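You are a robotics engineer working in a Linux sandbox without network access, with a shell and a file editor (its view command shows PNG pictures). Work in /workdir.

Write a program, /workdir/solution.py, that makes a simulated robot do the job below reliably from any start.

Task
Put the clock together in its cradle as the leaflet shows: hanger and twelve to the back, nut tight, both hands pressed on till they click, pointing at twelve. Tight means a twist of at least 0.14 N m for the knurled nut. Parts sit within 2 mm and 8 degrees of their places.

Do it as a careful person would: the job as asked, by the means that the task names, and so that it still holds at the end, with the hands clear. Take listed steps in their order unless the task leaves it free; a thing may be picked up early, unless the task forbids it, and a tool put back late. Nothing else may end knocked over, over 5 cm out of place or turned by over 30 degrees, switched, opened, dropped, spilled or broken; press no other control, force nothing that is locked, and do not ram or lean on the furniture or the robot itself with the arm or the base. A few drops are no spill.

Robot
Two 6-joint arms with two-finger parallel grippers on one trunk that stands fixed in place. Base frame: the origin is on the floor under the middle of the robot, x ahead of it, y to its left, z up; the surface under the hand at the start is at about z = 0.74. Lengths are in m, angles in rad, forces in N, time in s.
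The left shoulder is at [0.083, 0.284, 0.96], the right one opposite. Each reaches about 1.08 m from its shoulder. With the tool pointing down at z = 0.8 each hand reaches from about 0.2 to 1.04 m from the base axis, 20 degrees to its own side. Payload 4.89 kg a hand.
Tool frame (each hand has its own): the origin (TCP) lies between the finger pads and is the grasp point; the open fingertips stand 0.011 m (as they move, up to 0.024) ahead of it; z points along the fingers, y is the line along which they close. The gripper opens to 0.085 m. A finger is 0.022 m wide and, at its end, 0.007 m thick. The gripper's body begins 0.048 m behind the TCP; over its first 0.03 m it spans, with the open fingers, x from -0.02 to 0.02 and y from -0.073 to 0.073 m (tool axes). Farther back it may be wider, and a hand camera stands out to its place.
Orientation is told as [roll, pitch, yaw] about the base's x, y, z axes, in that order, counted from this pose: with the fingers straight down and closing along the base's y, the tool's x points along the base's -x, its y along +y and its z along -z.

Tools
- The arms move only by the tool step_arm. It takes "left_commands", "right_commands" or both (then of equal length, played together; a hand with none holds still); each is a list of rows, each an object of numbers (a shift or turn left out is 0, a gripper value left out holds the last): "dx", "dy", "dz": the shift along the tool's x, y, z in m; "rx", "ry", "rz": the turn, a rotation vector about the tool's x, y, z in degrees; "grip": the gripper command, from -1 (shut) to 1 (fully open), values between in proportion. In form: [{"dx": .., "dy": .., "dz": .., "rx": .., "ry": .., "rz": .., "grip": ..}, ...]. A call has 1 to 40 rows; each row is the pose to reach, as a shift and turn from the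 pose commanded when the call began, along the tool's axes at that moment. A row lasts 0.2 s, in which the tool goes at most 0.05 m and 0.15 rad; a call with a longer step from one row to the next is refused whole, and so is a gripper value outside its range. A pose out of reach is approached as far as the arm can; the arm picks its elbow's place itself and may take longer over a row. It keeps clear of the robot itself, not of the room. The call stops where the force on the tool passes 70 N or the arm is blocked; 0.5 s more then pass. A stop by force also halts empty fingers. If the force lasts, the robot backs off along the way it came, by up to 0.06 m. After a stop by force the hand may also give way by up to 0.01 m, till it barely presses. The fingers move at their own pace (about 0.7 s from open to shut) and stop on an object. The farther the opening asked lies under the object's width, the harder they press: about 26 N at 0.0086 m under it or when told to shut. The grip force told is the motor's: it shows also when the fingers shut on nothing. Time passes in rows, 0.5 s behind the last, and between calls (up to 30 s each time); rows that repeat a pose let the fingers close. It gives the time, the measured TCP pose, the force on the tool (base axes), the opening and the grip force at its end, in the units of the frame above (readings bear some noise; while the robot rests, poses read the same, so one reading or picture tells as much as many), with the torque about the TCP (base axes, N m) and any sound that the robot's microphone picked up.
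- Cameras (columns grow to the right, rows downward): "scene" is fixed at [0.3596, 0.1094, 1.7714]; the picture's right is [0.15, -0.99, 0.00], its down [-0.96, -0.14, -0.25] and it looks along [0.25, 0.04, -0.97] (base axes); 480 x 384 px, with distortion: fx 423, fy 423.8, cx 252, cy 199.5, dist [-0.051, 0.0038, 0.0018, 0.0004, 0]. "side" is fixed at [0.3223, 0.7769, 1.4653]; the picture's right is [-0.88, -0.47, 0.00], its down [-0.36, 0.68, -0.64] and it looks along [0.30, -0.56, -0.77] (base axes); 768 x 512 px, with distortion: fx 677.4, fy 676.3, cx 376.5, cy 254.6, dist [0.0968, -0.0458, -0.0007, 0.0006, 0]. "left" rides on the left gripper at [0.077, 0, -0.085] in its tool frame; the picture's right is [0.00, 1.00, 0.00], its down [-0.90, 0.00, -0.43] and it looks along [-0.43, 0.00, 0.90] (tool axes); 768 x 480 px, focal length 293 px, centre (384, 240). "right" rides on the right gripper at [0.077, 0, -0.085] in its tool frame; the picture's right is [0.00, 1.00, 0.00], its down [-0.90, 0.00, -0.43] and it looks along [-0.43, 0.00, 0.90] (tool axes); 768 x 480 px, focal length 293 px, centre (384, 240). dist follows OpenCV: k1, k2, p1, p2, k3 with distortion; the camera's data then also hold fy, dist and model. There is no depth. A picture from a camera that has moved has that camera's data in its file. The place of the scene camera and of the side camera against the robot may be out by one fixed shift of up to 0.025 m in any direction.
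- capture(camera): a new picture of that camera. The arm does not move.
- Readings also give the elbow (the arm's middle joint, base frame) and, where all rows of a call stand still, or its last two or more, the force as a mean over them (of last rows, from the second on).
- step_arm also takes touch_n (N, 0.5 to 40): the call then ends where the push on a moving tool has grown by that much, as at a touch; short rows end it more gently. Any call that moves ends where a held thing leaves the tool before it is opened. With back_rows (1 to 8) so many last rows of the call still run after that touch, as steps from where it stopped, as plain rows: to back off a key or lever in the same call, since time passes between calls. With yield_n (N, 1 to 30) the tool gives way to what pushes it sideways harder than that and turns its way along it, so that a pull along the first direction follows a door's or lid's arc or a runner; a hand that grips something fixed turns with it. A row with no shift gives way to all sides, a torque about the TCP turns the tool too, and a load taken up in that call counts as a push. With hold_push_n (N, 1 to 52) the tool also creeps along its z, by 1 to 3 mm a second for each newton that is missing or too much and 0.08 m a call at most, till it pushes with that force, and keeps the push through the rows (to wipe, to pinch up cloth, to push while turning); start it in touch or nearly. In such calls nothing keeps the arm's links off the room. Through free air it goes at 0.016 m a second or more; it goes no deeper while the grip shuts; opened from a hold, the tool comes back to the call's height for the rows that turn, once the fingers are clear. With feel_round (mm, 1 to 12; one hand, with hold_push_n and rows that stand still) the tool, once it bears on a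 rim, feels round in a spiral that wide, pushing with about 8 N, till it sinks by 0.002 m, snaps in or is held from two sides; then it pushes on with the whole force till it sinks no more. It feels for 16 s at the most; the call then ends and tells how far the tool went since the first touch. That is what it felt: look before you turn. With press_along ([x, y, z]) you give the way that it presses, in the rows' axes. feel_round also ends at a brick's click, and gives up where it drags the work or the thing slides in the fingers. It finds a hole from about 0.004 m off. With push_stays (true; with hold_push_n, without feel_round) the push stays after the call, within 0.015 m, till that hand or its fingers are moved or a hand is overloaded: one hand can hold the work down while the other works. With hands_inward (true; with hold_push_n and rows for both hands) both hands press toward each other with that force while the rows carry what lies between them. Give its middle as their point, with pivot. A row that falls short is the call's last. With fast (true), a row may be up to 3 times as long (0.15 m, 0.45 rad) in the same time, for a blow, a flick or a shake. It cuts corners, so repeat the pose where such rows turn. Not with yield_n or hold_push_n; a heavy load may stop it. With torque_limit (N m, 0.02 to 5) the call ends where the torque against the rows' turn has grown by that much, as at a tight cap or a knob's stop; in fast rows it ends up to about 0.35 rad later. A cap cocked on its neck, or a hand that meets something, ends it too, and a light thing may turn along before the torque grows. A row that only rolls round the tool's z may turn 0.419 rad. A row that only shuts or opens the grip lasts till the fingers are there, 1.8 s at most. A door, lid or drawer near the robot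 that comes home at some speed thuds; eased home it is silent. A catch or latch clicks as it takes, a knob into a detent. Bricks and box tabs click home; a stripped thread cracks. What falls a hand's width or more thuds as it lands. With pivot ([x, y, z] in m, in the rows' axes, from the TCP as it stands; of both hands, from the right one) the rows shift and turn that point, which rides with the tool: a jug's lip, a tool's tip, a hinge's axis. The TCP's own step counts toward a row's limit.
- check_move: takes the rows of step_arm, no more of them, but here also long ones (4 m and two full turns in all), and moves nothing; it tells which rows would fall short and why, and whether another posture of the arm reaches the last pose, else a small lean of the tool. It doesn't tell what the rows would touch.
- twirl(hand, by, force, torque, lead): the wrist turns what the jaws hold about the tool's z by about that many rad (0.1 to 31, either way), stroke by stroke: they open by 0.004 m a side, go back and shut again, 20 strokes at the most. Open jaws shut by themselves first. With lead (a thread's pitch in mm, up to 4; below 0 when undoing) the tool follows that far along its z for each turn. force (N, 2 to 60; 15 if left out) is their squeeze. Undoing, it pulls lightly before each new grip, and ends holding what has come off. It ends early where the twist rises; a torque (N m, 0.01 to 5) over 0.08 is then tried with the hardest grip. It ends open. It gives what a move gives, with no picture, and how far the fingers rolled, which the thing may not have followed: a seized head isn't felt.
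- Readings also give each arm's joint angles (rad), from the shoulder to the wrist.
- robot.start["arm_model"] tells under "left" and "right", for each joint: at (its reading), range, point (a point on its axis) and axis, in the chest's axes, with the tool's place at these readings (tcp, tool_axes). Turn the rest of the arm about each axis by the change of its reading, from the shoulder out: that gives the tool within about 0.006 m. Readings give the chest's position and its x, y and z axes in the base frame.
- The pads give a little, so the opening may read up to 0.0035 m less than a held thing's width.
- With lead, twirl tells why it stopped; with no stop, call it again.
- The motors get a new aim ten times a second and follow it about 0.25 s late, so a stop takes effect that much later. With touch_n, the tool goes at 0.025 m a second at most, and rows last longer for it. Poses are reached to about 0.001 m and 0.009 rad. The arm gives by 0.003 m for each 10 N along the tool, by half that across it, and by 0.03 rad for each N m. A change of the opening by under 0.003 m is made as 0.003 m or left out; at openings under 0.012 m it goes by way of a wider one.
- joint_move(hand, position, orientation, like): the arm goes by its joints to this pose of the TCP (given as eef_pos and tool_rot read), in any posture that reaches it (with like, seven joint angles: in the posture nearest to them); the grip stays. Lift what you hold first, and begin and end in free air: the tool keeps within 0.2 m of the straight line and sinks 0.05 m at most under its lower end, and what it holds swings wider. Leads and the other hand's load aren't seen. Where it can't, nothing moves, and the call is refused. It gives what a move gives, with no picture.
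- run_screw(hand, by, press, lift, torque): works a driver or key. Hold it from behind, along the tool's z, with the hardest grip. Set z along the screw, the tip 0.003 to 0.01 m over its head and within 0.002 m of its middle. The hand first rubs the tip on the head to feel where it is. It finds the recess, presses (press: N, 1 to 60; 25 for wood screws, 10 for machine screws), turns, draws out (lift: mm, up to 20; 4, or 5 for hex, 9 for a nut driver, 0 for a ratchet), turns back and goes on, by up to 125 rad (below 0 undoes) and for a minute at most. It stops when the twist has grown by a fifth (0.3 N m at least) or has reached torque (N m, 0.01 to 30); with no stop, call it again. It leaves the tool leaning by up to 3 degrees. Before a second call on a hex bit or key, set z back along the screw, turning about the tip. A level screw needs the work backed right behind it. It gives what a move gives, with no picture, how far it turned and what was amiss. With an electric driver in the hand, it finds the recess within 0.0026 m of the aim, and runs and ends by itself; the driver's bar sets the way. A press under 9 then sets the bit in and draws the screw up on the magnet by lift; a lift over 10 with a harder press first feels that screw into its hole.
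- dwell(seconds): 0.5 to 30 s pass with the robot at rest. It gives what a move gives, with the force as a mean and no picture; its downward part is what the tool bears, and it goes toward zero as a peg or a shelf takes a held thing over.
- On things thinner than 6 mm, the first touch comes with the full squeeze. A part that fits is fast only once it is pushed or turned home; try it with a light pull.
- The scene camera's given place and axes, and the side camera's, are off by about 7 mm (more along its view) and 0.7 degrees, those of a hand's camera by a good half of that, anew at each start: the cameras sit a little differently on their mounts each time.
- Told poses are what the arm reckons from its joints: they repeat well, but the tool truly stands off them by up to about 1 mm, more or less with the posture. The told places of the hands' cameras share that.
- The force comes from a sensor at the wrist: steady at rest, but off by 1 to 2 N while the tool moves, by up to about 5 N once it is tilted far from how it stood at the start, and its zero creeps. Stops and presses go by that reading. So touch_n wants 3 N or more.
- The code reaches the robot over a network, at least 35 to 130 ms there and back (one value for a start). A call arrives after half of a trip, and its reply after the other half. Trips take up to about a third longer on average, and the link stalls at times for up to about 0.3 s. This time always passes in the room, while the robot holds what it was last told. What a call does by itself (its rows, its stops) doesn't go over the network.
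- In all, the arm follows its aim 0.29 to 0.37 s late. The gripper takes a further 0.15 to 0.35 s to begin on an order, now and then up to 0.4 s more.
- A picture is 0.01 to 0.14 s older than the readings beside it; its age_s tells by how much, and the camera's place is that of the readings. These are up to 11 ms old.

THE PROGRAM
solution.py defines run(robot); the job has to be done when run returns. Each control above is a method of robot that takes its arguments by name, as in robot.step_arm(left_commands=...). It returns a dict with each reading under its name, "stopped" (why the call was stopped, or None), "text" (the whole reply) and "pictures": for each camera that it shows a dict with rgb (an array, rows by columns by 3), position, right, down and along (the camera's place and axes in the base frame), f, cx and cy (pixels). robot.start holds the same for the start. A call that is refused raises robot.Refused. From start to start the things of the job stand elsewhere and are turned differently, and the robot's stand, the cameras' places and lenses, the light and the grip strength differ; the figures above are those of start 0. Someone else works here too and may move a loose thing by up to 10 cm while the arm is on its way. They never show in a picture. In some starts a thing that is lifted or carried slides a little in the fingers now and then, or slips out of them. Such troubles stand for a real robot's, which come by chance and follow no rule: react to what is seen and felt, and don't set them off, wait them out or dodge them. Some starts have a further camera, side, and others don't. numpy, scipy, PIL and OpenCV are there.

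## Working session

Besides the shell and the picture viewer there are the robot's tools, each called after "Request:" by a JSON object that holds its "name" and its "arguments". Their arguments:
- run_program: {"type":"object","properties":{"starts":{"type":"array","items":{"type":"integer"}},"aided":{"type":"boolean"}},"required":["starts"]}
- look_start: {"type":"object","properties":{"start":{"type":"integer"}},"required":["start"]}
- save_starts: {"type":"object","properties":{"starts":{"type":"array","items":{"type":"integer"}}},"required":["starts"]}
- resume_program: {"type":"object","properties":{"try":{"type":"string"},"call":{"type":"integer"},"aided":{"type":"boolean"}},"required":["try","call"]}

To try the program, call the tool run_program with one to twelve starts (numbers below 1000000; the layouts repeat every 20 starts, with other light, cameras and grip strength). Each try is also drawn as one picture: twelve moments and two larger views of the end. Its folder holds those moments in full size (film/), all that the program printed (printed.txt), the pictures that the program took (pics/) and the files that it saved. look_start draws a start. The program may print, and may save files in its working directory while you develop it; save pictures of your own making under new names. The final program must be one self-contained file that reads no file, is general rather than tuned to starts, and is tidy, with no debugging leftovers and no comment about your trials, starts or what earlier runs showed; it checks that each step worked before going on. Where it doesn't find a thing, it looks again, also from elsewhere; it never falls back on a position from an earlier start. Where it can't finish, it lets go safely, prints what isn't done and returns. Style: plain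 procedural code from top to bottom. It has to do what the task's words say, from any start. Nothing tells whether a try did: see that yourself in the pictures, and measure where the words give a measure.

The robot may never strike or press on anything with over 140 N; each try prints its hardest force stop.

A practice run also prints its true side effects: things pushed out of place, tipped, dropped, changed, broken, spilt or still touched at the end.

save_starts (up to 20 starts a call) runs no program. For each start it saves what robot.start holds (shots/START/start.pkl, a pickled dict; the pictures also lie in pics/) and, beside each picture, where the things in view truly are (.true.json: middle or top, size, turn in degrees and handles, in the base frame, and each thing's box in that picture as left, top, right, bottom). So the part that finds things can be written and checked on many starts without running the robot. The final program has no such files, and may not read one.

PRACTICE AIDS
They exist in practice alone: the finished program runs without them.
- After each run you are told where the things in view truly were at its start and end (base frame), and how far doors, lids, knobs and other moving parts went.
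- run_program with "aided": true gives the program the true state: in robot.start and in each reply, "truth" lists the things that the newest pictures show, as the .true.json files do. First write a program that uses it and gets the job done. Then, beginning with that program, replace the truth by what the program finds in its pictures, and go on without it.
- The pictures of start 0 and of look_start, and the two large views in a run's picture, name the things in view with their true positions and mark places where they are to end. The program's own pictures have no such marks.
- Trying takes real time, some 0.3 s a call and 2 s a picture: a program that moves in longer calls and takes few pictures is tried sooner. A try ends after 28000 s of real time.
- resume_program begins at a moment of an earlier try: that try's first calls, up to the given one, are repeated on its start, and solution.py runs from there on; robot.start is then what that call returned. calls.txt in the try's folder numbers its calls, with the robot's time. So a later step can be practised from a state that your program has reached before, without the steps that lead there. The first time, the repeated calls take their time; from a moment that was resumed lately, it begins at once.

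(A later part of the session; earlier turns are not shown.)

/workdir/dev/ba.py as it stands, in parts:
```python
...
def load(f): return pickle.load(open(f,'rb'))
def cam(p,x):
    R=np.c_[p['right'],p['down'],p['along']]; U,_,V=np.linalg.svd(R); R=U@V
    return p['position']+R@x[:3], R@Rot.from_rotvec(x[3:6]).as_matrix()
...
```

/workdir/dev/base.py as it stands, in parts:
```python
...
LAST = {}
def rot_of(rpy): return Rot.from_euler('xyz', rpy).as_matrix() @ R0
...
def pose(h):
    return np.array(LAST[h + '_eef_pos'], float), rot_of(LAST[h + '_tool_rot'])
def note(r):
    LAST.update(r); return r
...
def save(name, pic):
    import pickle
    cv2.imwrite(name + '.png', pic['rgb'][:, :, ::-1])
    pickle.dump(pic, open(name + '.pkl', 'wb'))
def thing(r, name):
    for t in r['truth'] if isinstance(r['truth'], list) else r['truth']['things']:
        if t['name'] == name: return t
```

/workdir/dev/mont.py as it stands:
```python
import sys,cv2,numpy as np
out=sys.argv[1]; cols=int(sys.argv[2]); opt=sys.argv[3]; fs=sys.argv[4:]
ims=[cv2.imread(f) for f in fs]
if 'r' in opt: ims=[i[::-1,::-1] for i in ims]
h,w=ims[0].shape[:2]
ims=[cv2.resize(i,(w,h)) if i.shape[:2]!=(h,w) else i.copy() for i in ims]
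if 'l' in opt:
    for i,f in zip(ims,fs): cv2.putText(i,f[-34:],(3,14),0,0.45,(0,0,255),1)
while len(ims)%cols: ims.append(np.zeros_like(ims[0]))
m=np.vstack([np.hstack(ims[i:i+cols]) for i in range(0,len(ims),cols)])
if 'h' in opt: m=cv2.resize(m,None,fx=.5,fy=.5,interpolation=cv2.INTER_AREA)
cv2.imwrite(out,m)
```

```bash
cd /workdir; sed 's/stopped in row.*got//' runs/004_start0/printed.txt | head -50 | cut -c1-170; R=runs/004_start0; python3 dev/mont.py v/a.png 2 r $R/g{-0.4,-0.6}.png
```

```text
move 2.1 [0.6502, -0.0496, 0.8704] [-0.002, 0.002, 0.0] cam [ 0.65   -0.0493  0.8703] [-0.0017  0.0001  0.0016] [-0.1, -0.9, 0.2] 0.0852
dwell 3.5 [0.6502, -0.0497, 0.8702] [0.0, 0.0, 0.0] cam [ 0.6501 -0.0493  0.87  ] [-0.0011 -0.0004  0.0013] [-0.1, -0.4, 0.1] 0.0852
dwell 4.7 [0.6501, -0.0497, 0.8702] [0.0, 0.0, 0.0] cam [ 0.6501 -0.0493  0.8701] [-0.0011 -0.0004  0.0013] [0.1, -0.4, 0.1] 0.0852
dwell 5.9 [0.6502, -0.0497, 0.8702] [0.0, 0.0, 0.0] cam [ 0.6501 -0.0493  0.8701] [-0.0011 -0.0004  0.0013] [-0.1, -0.4, 0.2] 0.0852
null 6.9 [0.6501, -0.0497, 0.8702] [0.0, 0.0, 0.0] cam [ 0.6501 -0.0493  0.8701] [-0.0011 -0.0004  0.0013] [-0.1, -0.2, 0.2] 0.0852
null 7.9 [0.6501, -0.0497, 0.8702] [0.0, 0.0, 0.0] cam [ 0.6501 -0.0493  0.87  ] [-0.0011 -0.0004  0.0013] [-0.1, -0.3, 0.1] 0.0852
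dx  0.0003 8.9 [0.6501, -0.0497, 0.8702] [0.0, 0.0, 0.0] cam [ 0.6501 -0.0493  0.87  ] [-0.0011 -0.0004  0.0013] [-0.1, -0.6, 0.2] 0.0852
dx  0.0003 10.0 [0.6489, -0.0498, 0.8701] [0.0, 0.0, 0.0] cam [ 0.649  -0.0496  0.8703] [-0.0007 -0.0001  0.0012] [-0.1, -0.1, 0.2] 0.0852
dx  0.0003 11.0 [0.649, -0.0498, 0.8701] [0.0, 0.0, 0.0] cam [ 0.649  -0.0497  0.8703] [-0.0007 -0.0001  0.0011] [-0.1, -0.3, 0.1] 0.0852
dx -0.0003 12.0 [0.649, -0.0498, 0.8701] [0.0, 0.0, 0.0] cam [ 0.649  -0.0497  0.8703] [-0.0007 -0.0001  0.0011] [0.0, -0.4, 0.1] 0.0852
dx -0.0003 13.2 [0.649, -0.0498, 0.8701] [0.0, 0.0, 0.0] cam [ 0.649  -0.0497  0.8703] [-0.0007 -0.0001  0.0011] [-0.1, -0.4, 0.2] 0.0852
dx -0.0003 14.2 [0.6503, -0.0496, 0.8701] [0.0, 0.0, 0.0] cam [ 0.6502 -0.0496  0.8701] [-0.001   0.      0.0013] [0.0, -0.3, 0.0] 0.0852
dx  0.0020 15.2 [0.6483, -0.0501, 0.87] [0.0, 0.0, 0.0] cam [ 0.6481 -0.0496  0.8701] [-0.001  -0.0001  0.0013] [0.1, -0.4, 0.0] 0.0852
dx -0.0020 16.2 [0.6505, -0.0496, 0.8703] [0.0, 0.0, 0.0] cam [ 0.6506 -0.0494  0.8703] [-0.0009 -0.0005  0.0014] [-0.1, -0.2, 0.0] 0.0852
dy  0.0003 17.2 [0.6504, -0.0496, 0.8703] [0.0, 0.0, 0.0] cam [ 0.6505 -0.0494  0.8702] [-0.0009 -0.0005  0.0014] [-0.3, -0.3, 0.0] 0.0852
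dy  0.0003 18.2 [0.6502, -0.0487, 0.8704] [0.0, 0.0, 0.0] cam [ 0.6501 -0.0484  0.8705] [-0.0009 -0.0004  0.0013] [-0.2, -0.3, -0.1] 0.0852
dy  0.0003 19.2 [0.6502, -0.0487, 0.8704] [0.0, 0.0, 0.0] cam [ 0.6501 -0.0485  0.8705] [-0.0008 -0.0004  0.0012] [-0.2, -0.2, 0.0] 0.0852
dy -0.0003 20.3 [0.6502, -0.0487, 0.8704] [0.0, 0.0, 0.0] cam [ 0.6501 -0.0485  0.8705] [-0.0008 -0.0004  0.0012] [-0.4, -0.2, -0.1] 0.0852
dy -0.0003 21.3 [0.6502, -0.0487, 0.8704] [0.0, 0.0, 0.0] cam [ 0.6501 -0.0485  0.8705] [-0.0008 -0.0004  0.0013] [-0.4, -0.3, -0.2] 0.0852
dy -0.0003 22.3 [0.6505, -0.0496, 0.8703] [0.0, 0.0, 0.0] cam [ 0.6506 -0.0494  0.8702] [-0.0009 -0.0002  0.0012] [-0.3, 0.0, 0.1] 0.0852
dy  0.0020 23.3 [0.6502, -0.0476, 0.8704] [0.0, 0.0, 0.0] cam [ 0.6503 -0.0473  0.8704] [-0.0009 -0.0006  0.0015] [-0.3, -0.1, 0.1] 0.0852
dy -0.0020 24.3 [0.6505, -0.0496, 0.8703] [0.0, 0.0, 0.0] cam [ 0.6503 -0.0494  0.8704] [-0.0008 -0.0002  0.0011] [-0.3, 0.0, -0.2] 0.0852
dz  0.0003 25.4 [0.6496, -0.0497, 0.8693] [0.0, 0.0, 0.0] cam [ 0.6494 -0.0497  0.8695] [-0.0009 -0.0002  0.0012] [-0.3, -0.3, -0.1] 0.0852
dz  0.0003 26.4 [0.6496, -0.0497, 0.8693] [0.0, 0.0, 0.0] cam [ 0.6495 -0.0497  0.8695] [-0.0009 -0.0001  0.0012] [-0.1, -0.1, 0.1] 0.0852
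dz  0.0003 27.4 [0.6496, -0.0497, 0.8693] [0.0, 0.0, 0.0] cam [ 0.6495 -0.0497  0.8695] [-0.0009 -0.0002  0.0012] [-0.2, -0.1, 0.1] 0.0852
dz -0.0003 28.4 [0.6496, -0.0497, 0.8694] [0.0, 0.0, 0.0] cam [ 0.6495 -0.0497  0.8695] [-0.0009 -0.0002  0.0012] [-0.2, -0.4, 0.0] 0.0852
dz -0.0003 29.4 [0.6496, -0.0497, 0.8693] [0.0, 0.0, 0.0] cam [ 0.6495 -0.0498  0.8695] [-0.0009 -0.0002  0.0012] [-0.2, -0.3, -0.2] 0.0852
dz -0.0003 30.5 [0.6496, -0.0497, 0.8693] [0.0, 0.0, 0.0] cam [ 0.6495 -0.0498  0.8695] [-0.0009 -0.0002  0.0012] [-0.2, -0.4, -0.1] 0.0852
dz  0.0020 31.5 [0.6494, -0.0499, 0.8686] [0.0, 0.0, 0.0] cam [ 0.6493 -0.0494  0.8685] [-0.0009 -0.0002  0.0015] [-0.3, 0.0, -0.2] 0.0852
dz -0.0020 32.5 [0.6496, -0.0498, 0.8696] [0.0, 0.0, 0.0] cam [ 0.6497 -0.0496  0.8697] [-0.0009 -0.0002  0.0012] [-0.2, -0.4, -0.3] 0.0852
rx 0.3 33.5 [0.6495, -0.0498, 0.8695] [0.0, 0.0, 0.0] cam [ 0.6497 -0.0496  0.8696] [-0.0009 -0.0002  0.0011] [0.0, -0.2, -0.3] 0.0852
rx 0.3 34.5 [0.6496, -0.0497, 0.8696] [-0.009, -0.002, 0.0] cam [ 0.6495 -0.0493  0.8695] [-0.0099 -0.0016  0.0012] [-0.1, -0.3, -0.1] 0.0852
rx -0.3 35.5 [0.6496, -0.0497, 0.8696] [-0.009, -0.002, 0.0] cam [ 0.6495 -0.0493  0.8696] [-0.0097 -0.0016  0.0012] [-0.2, -0.4, 0.1] 0.0852
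rx -0.3 36.6 [0.6496, -0.0498, 0.8696] [0.0, 0.0, 0.0] cam [ 0.6495 -0.0498  0.8696] [-0.0007 -0.0002  0.0011] [-0.3, -0.4, -0.3] 0.0852
updown 38.5 [0.65, -0.0498, 0.8705] [0.0, 0.0, 0.0] cam [ 0.65   -0.0498  0.87  ] [-0.0011  0.0002  0.0012] [-0.1, -0.1, 0.4] 0.0852
updown 40.5 [0.6501, -0.05, 0.87] [0.0, 0.0, 0.0] cam [ 0.65   -0.0496  0.8698] [-0.0008 -0.0002  0.0011] [0.2, -0.6, -0.1] 0.0852
updown 42.4 [0.6501, -0.0498, 0.8703] [0.0, 0.0, 0.0] cam [ 0.6499 -0.0496  0.8702] [-0.0008 -0.0002  0.0011] [-0.1, -0.4, 0.3] 0.0852
0.5 43.8 0.064 0.0
   touch  [0.65, -0.0499, 0.7659] [-0.4, -0.6, 0.4] 47.2
   null [0.6501, -0.0499, 0.7659] [-0.5, -0.6, 0.1]
   up20 [0.6502, -0.0501, 0.7857] [-0.2, -0.4, 0.2]
0 50.8 0.0424 0.0
   touch  [0.6499, -0.0499, 0.7643] [-0.7, -0.4, 0.8] 54.0
   null [0.65, -0.05, 0.7643] [-0.2, -0.3, 0.3]
   up20 [0.6496, -0.0501, 0.7841] [-0.1, -0.2, -0.2]
-0.4 57.1 0.0252 0.1
   touch  [0.6495, -0.0497, 0.7641] [-0.3, -0.3, 0.4] 60.3
   null [0.6496, -0.0498, 0.7641] [-0.3, -0.3, 0.0]
   up20 [0.6496, -0.0498, 0.784] [0.2, -0.8, 0.0]
-0.6 63.4 0.0172 0.1
```

View /workdir/v/a.png

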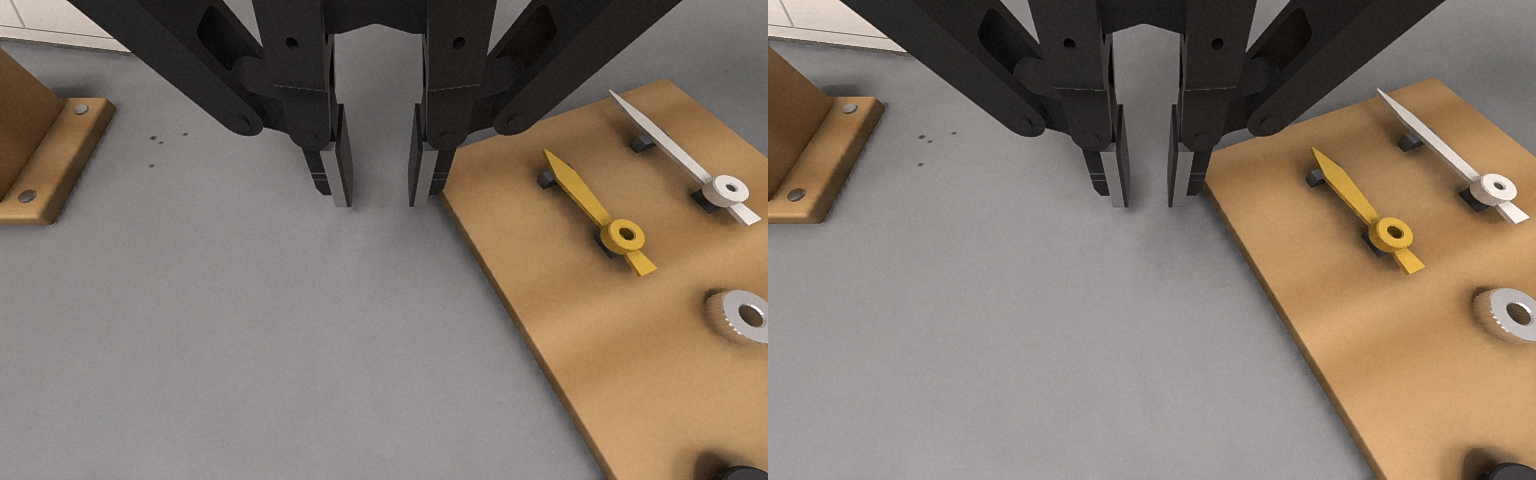

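```bash
cd /workdir; cat > dev/meas.py <<'E'
import sys; sys.path.insert(0,'dev')
from ba import *
x=np.load('dev/x0.npy'); D='runs/003_start0/'
def plane(p,o,ex,ey,half,res):
    c,R=cam(p,x); n=int(round(2*half/res)); a=(np.arange(n)-n/2)*res
    P=(np.array(o)+a[None,:,None]*np.array(ex)-a[:,None,None]*np.array(ey)-c)@R
    u=(P[...,0]/P[...,2]*p['f']+p['cx']).astype('f4'); v=(P[...,1]/P[...,2]*p['f']+p['cy']).astype('f4')
    im=cv2.remap(p['rgb'],u,v,cv2.INTER_CUBIC)[:,:,::-1].copy()
    im=(255*(im/255.)**0.75).astype('u1')
    for k in range(-int(half*1000),int(half*1000)+1):
        q=int(round(n/2+k*0.001/res)); L=12 if k%5==0 else 5
        cv2.line(im,(q,0),(q,L),(0,0,255)); cv2.line(im,(0,q),(L,q),(0,0,255))
        if k%5==0:
            for j in range(-int(half*200),int(half*200)+1): cv2.circle(im,(q,int(round(n/2+j*0.005/res))),1,(0,255,0),-1)
    return im
def top(n,o,half=0.02,res=0.0001,yaw=0):
    a=np.radians(yaw); return plane(load(D+n+'.pkl'),o,[np.sin(a),-np.cos(a),0],[np.cos(a),np.sin(a),0],half,res)
def side(n,o,half=0.02,res=0.0001):
    p=load(D+n+'.pkl'); d=np.array(o)-cam(p,x)[0]; d[2]=0; d/=np.linalg.norm(d)
    return plane(p,o,[d[1],-d[0],0],[0,0,1],half,res)
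if __name__=='__main__':
    a=[side('M2',[0.551,0.178,0.77]),side('M3',[0.551,0.178,0.77]),top('B0',[0.535,-0.165,0.757]),top('B0',[0.556,-0.215,0.7565])]
    b=[top('W1',[0.595,-0.194,0.755]),side('W0',[0.556,-0.215,0.755]),side('W0',[0.535,-0.165,0.755]),side('H1',[0.6565,-0.206,0.755])]
    c=[top('B5',[0.632,-0.152,0.761],yaw=23),top('B5',[0.6565,-0.206,0.761],yaw=23),top('W1',[0.632,-0.152,0.761],yaw=23),top('D0',[0.574,0.388,0.821])]
    cv2.imwrite('v/a.png',np.vstack([np.hstack(a),np.hstack(b),np.hstack(c)]))
    a=[top('C0',[0.69,0.145,0.809],0.05,0.0002),top('C1',[0.69,0.145,0.809],0.05,0.0002),top('C2',[0.69,0.145,0.809],0.05,0.0002)]
    b=[top('M1',[0.551,0.167,0.756],0.05,0.0002),top('B5',[0.645,-0.146,0.759],0.05,0.0002,23),top('B5',[0.678,-0.197,0.759],0.05,0.0002,23)]
    cv2.imwrite('v/b.png',np.vstack([np.hstack(a),np.hstack(b)]))
E
python3 dev/meas.py
```

```text
(no output)
```

View /workdir/v/a.png

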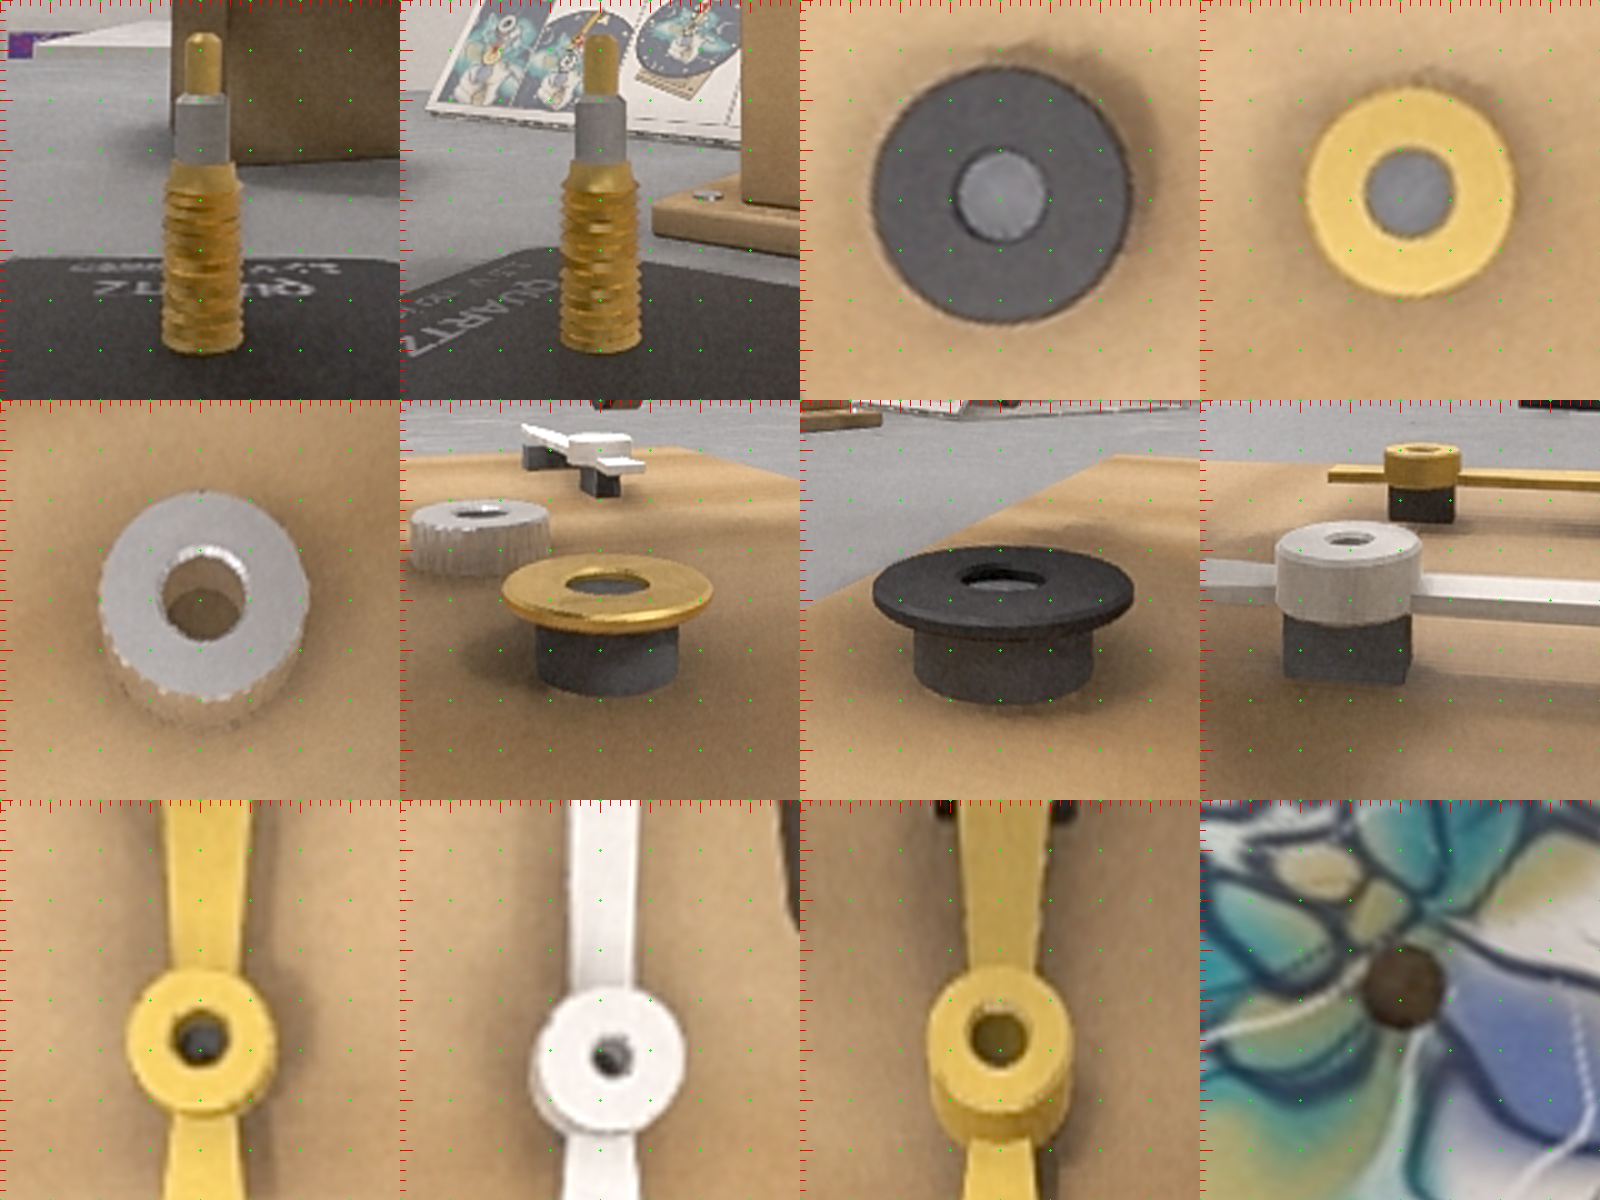

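View /workdir/v/b.png

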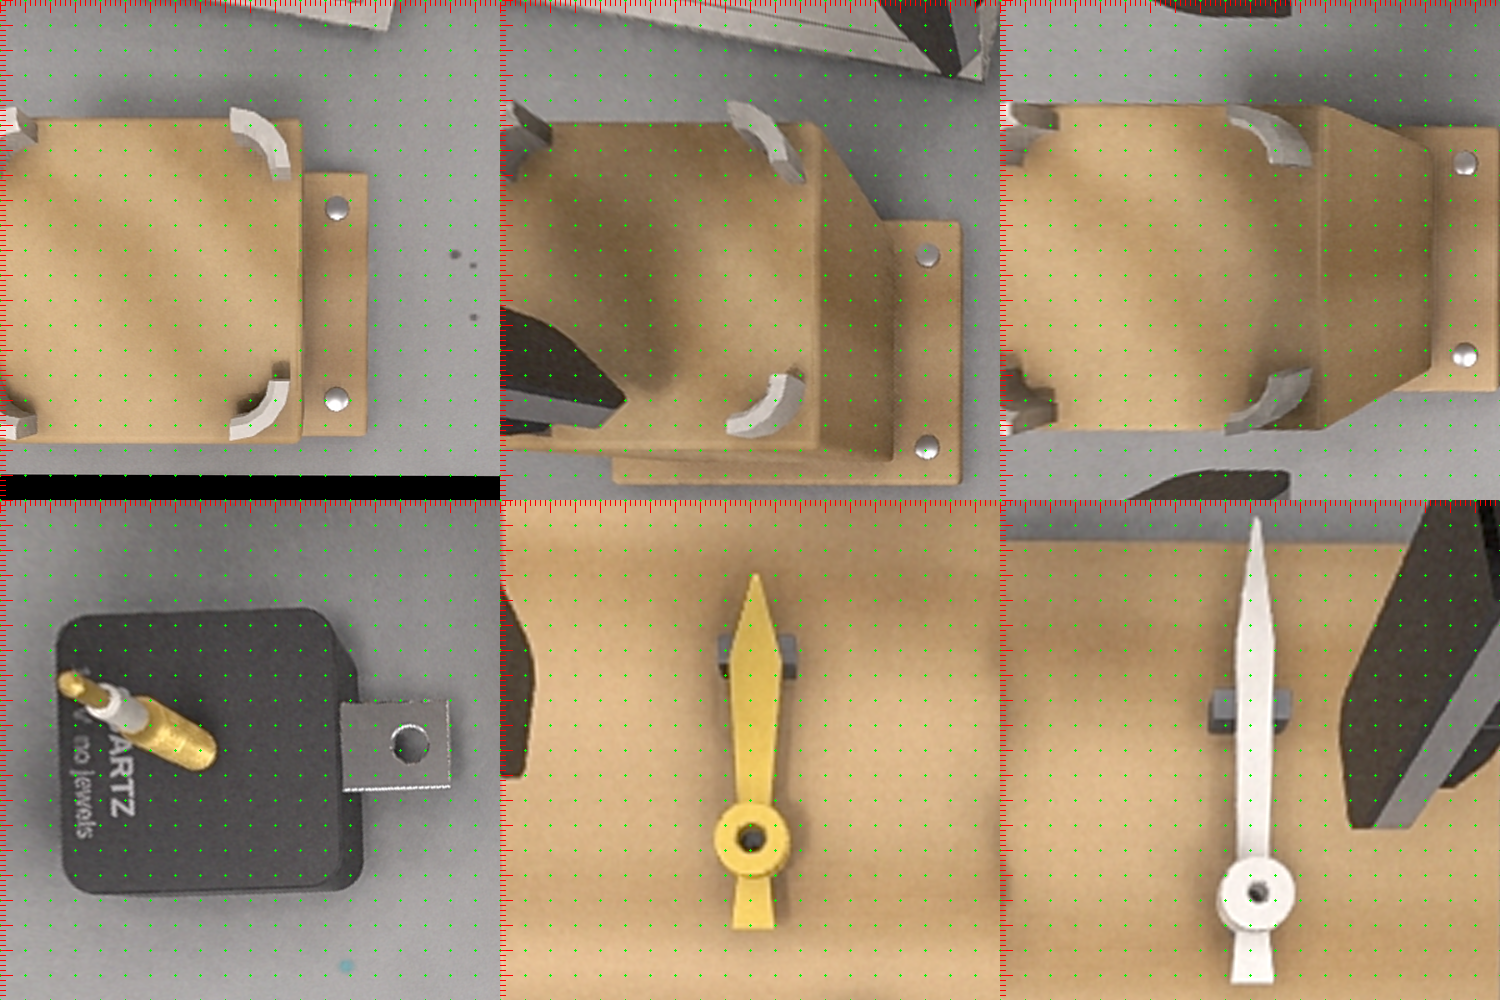

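```bash
cd /workdir
python3 dev/mont.py v/a.png 5 rh $(for s in $(seq 0 19); do echo shots/$s/pics/000_right.png; done); python3 -c "
import pickle
for s in range(20):
    d=pickle.load(open(f'shots/{s}/start.pkl','rb'))
    print(s,[(c,p['rgb'].shape[:2],p['f'],p['cx'],p['cy'],'dist' in p) for c,p in d['pictures'].items() if c in('left','right','scene')], d['left_tool_rot'],d['right_tool_rot'])
" | sed "s/[(']//g" | cut -c1-170 | head -8
```

```text
0 [scene, 384, 480), 423.0, 252.0, 199.5, True), right, 480, 768), 293.3, 384.0, 240.0, False), left, 480, 768), 293.3, 384.0, 240.0, False)] [0.0, -0.002, 0.0] [0.0, 0.0
1 [scene, 384, 480), 418.9, 252.0, 199.5, True), right, 480, 768), 293.3, 384.0, 240.0, False), left, 480, 768), 293.3, 384.0, 240.0, False)] [0.0, 0.0, 0.0] [0.0, -0.002
2 [scene, 384, 480), 505.7, 252.0, 199.5, True), right, 480, 768), 293.3, 384.0, 240.0, False), left, 480, 768), 293.3, 384.0, 240.0, False)] [0.0, 0.0, 0.0] [0.0, 0.0, 0
3 [scene, 384, 480), 446.1, 252.0, 199.5, True), right, 480, 768), 293.3, 384.0, 240.0, False), left, 480, 768), 293.3, 384.0, 240.0, False)] [0.0, -0.001, 0.0] [0.0, 0.0
4 [scene, 384, 480), 396.6, 252.0, 199.5, True), right, 480, 768), 293.3, 384.0, 240.0, False), left, 480, 768), 293.3, 384.0, 240.0, False)] [0.0, 0.0, 0.0] [-0.002, -0.
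5 [scene, 384, 480), 377.8, 252.0, 199.5, True), right, 480, 768), 293.3, 384.0, 240.0, False), left, 480, 768), 293.3, 384.0, 240.0, False)] [0.0, 0.0, 0.0] [0.0, -0.002
6 [scene, 384, 480), 465.8, 252.0, 199.5, True), right, 480, 768), 293.3, 384.0, 240.0, False), left, 480, 768), 293.3, 384.0, 240.0, False)] [0.0, 0.0, 0.0] [-0.002, 0.0
7 [scene, 384, 480), 443.1, 252.0, 199.5, True), right, 480, 768), 293.3, 384.0, 240.0, False), left, 480, 768), 293.3, 384.0, 240.0, False)] [0.0, 0.0, 0.0] [0.0, -0.002
```

View /workdir/v/a.png

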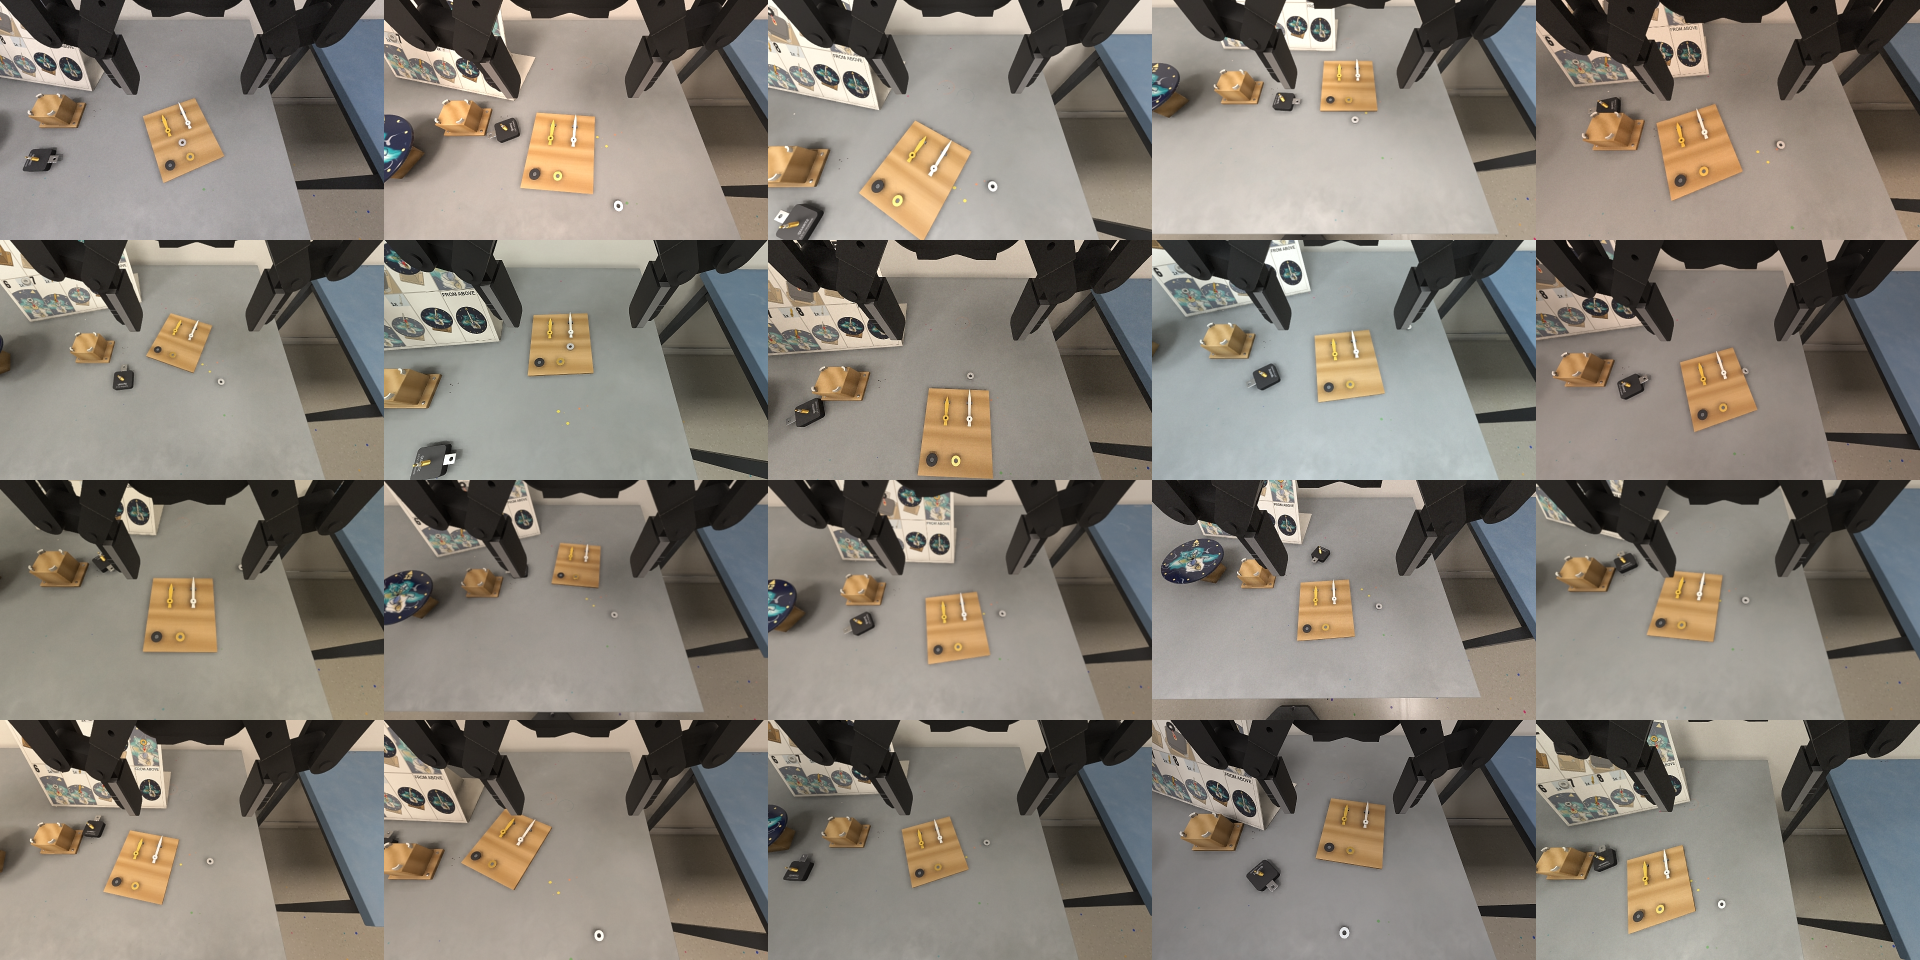

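```bash
cd /workdir; cat > dev/meas2.py <<'E'
import sys; sys.path.insert(0,'dev')
from meas import *
C=[0.6852,0.1663]
a=[top('C0',C+[0.8075],0.036,0.00012),top('C1',C+[0.8075],0.036,0.00012),top('C2',C+[0.8075],0.036,0.00012)]
b=[top('C0',C+[0.80],0.036,0.00012),top('C2',C+[0.80],0.036,0.00012),plane(load(D+'C3.pkl'),[C[0],C[1]-0.033,0.775],[1,0,0],[0,0,1],0.036,0.00012)]
cv2.imwrite('v/a.png',np.vstack([np.hstack(a),np.hstack(b)]))
E
python3 dev/meas2.py
```

```text
(no output)
```

View /workdir/v/a.png

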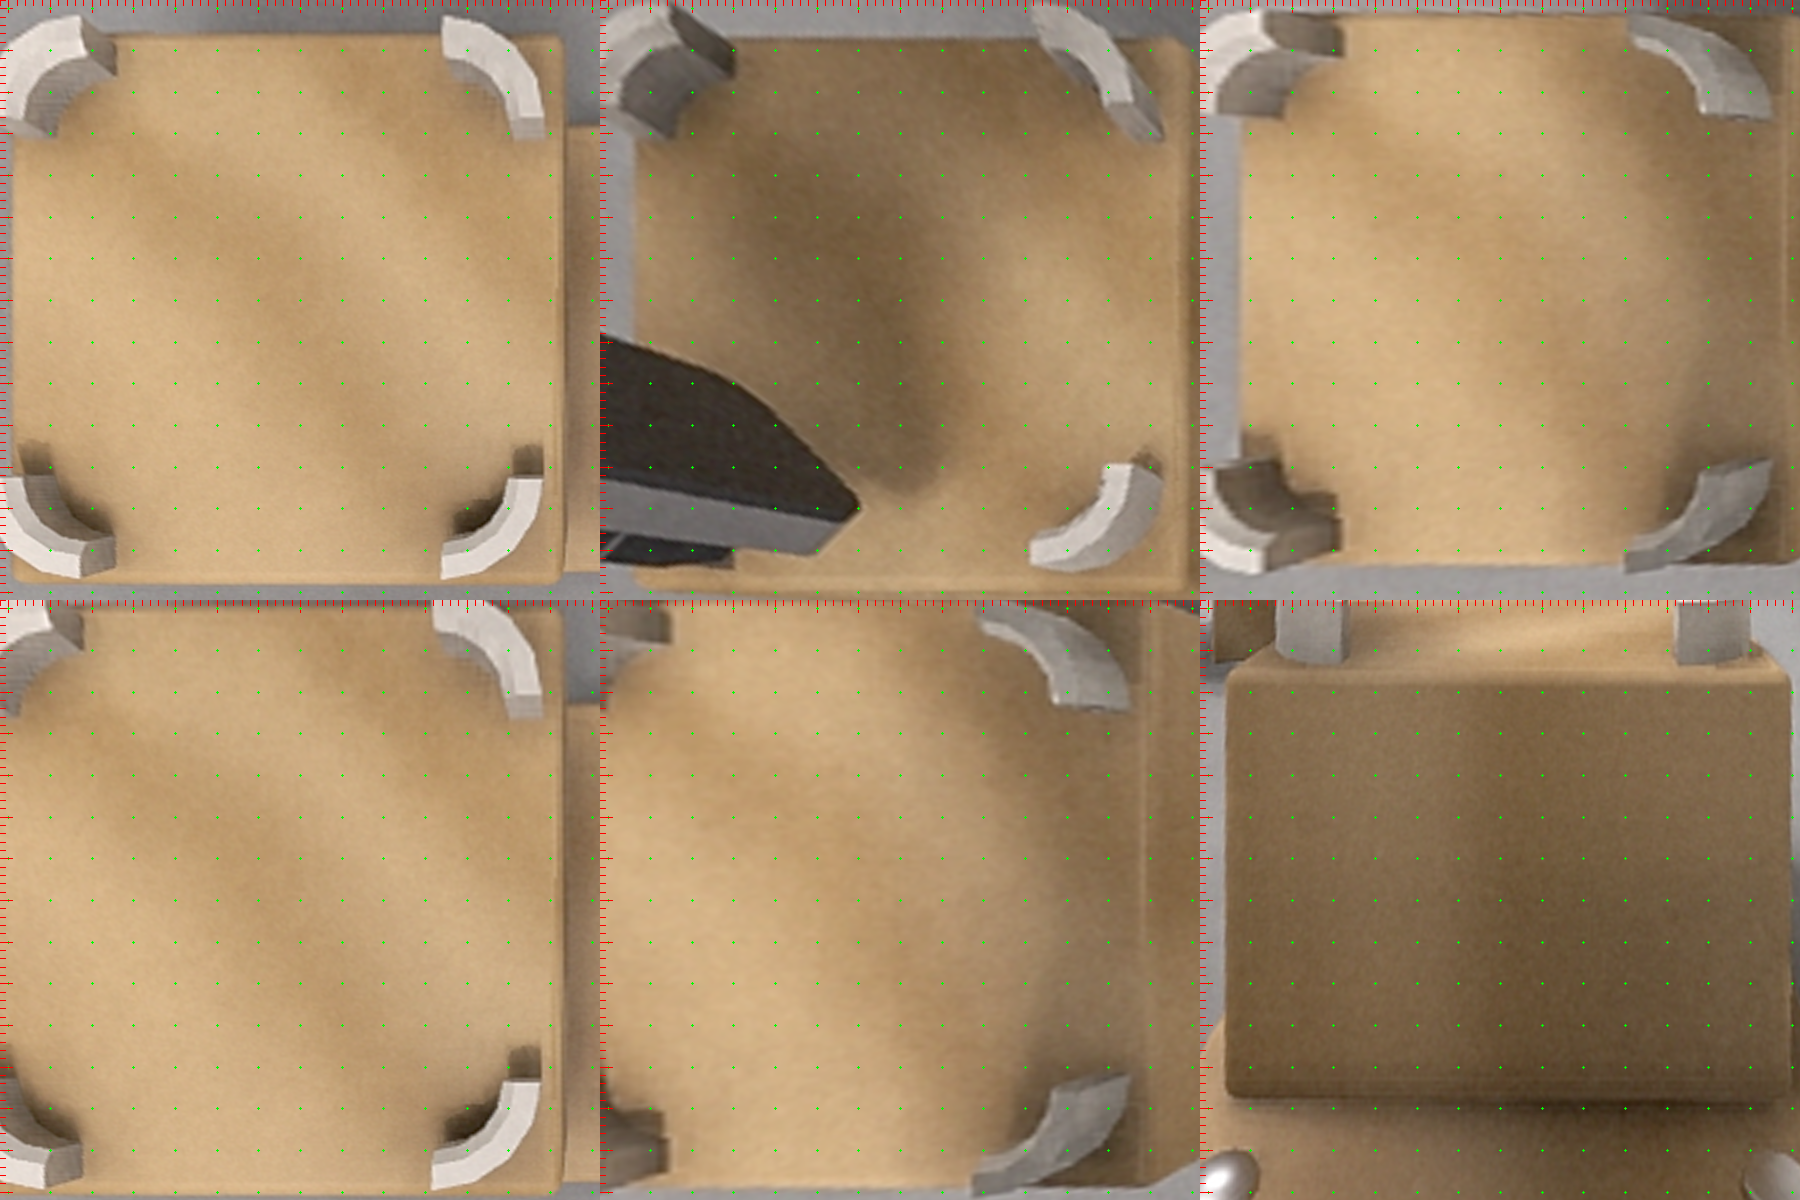

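```bash
cd /workdir; cat >> dev/base.py <<'E'
def ymove(robot, h, p, yaw, pitch=0.0, roll=0.0, step=0.04, **kw):
    p0, Ra = pose(h); e0 = np.array(LAST[h + '_tool_rot'], float); e1 = np.array([roll, pitch, yaw])
    n = max(1, int(np.ceil(max(np.linalg.norm(np.array(p) - p0) / step, np.linalg.norm(e1 - e0) / 0.13))))
    m = min(n, 40); rows = []
    for i in range(1, m + 1):
        a = Ra.T @ (np.array(p) - p0) * i / n; b = np.degrees(Rot.from_matrix(Ra.T @ rot_of(e0 + (e1 - e0) * i / n)).as_rotvec())
        rows.append({k: float(v) for k, v in zip(['dx', 'dy', 'dz', 'rx', 'ry', 'rz'], [*a, *b])})
    r = note(robot.step_arm(**{h + '_commands': rows}, **kw))
    if n > 40 and not r['stopped']: return ymove(robot, h, p, yaw, pitch, roll, step, **kw)
    return r
def shot(robot,h,name):
    r = robot.capture(camera=h); pic=r['pictures'][h]; pic['tcp'],pic['R']=pose(h); pic['q']=LAST[h+'_joint angles']; pic['width']=LAST[h+'_width']; save(name,pic); return pic
E
cat dev/base.py > solution.py; cat >> solution.py <<'E'
def run(robot):
    note(robot.start)
    D=np.array(thing(robot.start,'poured clock face')['centre'])
    for h in ['left','right']:
        k=0
        def v(d,yaw,pitch=0,roll=0):
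            nonlocal k
            r=ymove(robot,h,D+d,np.radians(yaw),np.radians(pitch),np.radians(roll))
            if r['stopped']: print(r['stopped'])
            note(robot.dwell(seconds=0.5)); shot(robot,h,'%s%02d'%(h,k)); k+=1
        for yaw in ([0,40,80,120,-40,-80,-120,-160] if h=='left' else [0,40,80,120,160,-40,-80,-120]): v([0,0,0.09],yaw)
        for d in [[0.04,0,0.09],[-0.04,0,0.09],[0,0.04,0.09],[0,-0.04,0.09],[0,0,0.05],[0,0,0.16]]: v(d,0)
        v([0,0,0.09],0,20); v([0,0,0.09],0,-20); v([0,0,0.09],0,0,20); v([0,0,0.09],0,0,-20); v([0,0,0.09],0)
        ymove(robot,h,[0.45,0.62 if h=='left' else -0.4,1.05],0)
E
```

```text
(no output)
```

Request:
{"name": "run_program", "arguments": {"starts": [6], "aided": true}}

```text
start 6: the program ran to its end; ended at 129 s after 116 calls; force stops 0; side effects: none; picture: runs/005_start6/film.png
truly, at the start (base frame, m): clock movement middle [0.442, -0.104, 0.763], turned -172.0 degrees; rubber washer middle [0.658, -0.288, 0.756], turned -87.0 degrees; poured clock face middle [0.487, 0.212, 0.818], turned -77.0 degrees; brass washer middle [0.661, -0.342, 0.756], turned -87.0 degrees; knurled nut middle [0.707, -0.367, 0.752], turned 94.0 degrees; hour hand middle [0.768, -0.307, 0.758], turned -87.0 degrees; minute hand middle [0.782, -0.366, 0.758], turned -87.0 degrees; dial rest middle [0.487, 0.212, 0.777], turned -105.0 degrees; leaflet middle [0.802, 0.056, 0.873], turned -84.0 degrees; clock parts board middle [0.729, -0.339, 0.747], turned -87.0 degrees
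truly, at the end (base frame, m): clock movement middle [0.442, -0.104, 0.763], turned -172.0 degrees; rubber washer middle [0.658, -0.288, 0.756], turned -87.0 degrees; poured clock face middle [0.487, 0.212, 0.818], turned -77.0 degrees; brass washer middle [0.661, -0.342, 0.756], turned -87.0 degrees; knurled nut middle [0.707, -0.367, 0.752], turned 94.0 degrees; hour hand middle [0.768, -0.307, 0.758], turned -87.0 degrees; minute hand middle [0.782, -0.366, 0.758], turned -87.0 degrees; clock parts board middle [0.729, -0.339, 0.747], turned -87.0 degrees
```

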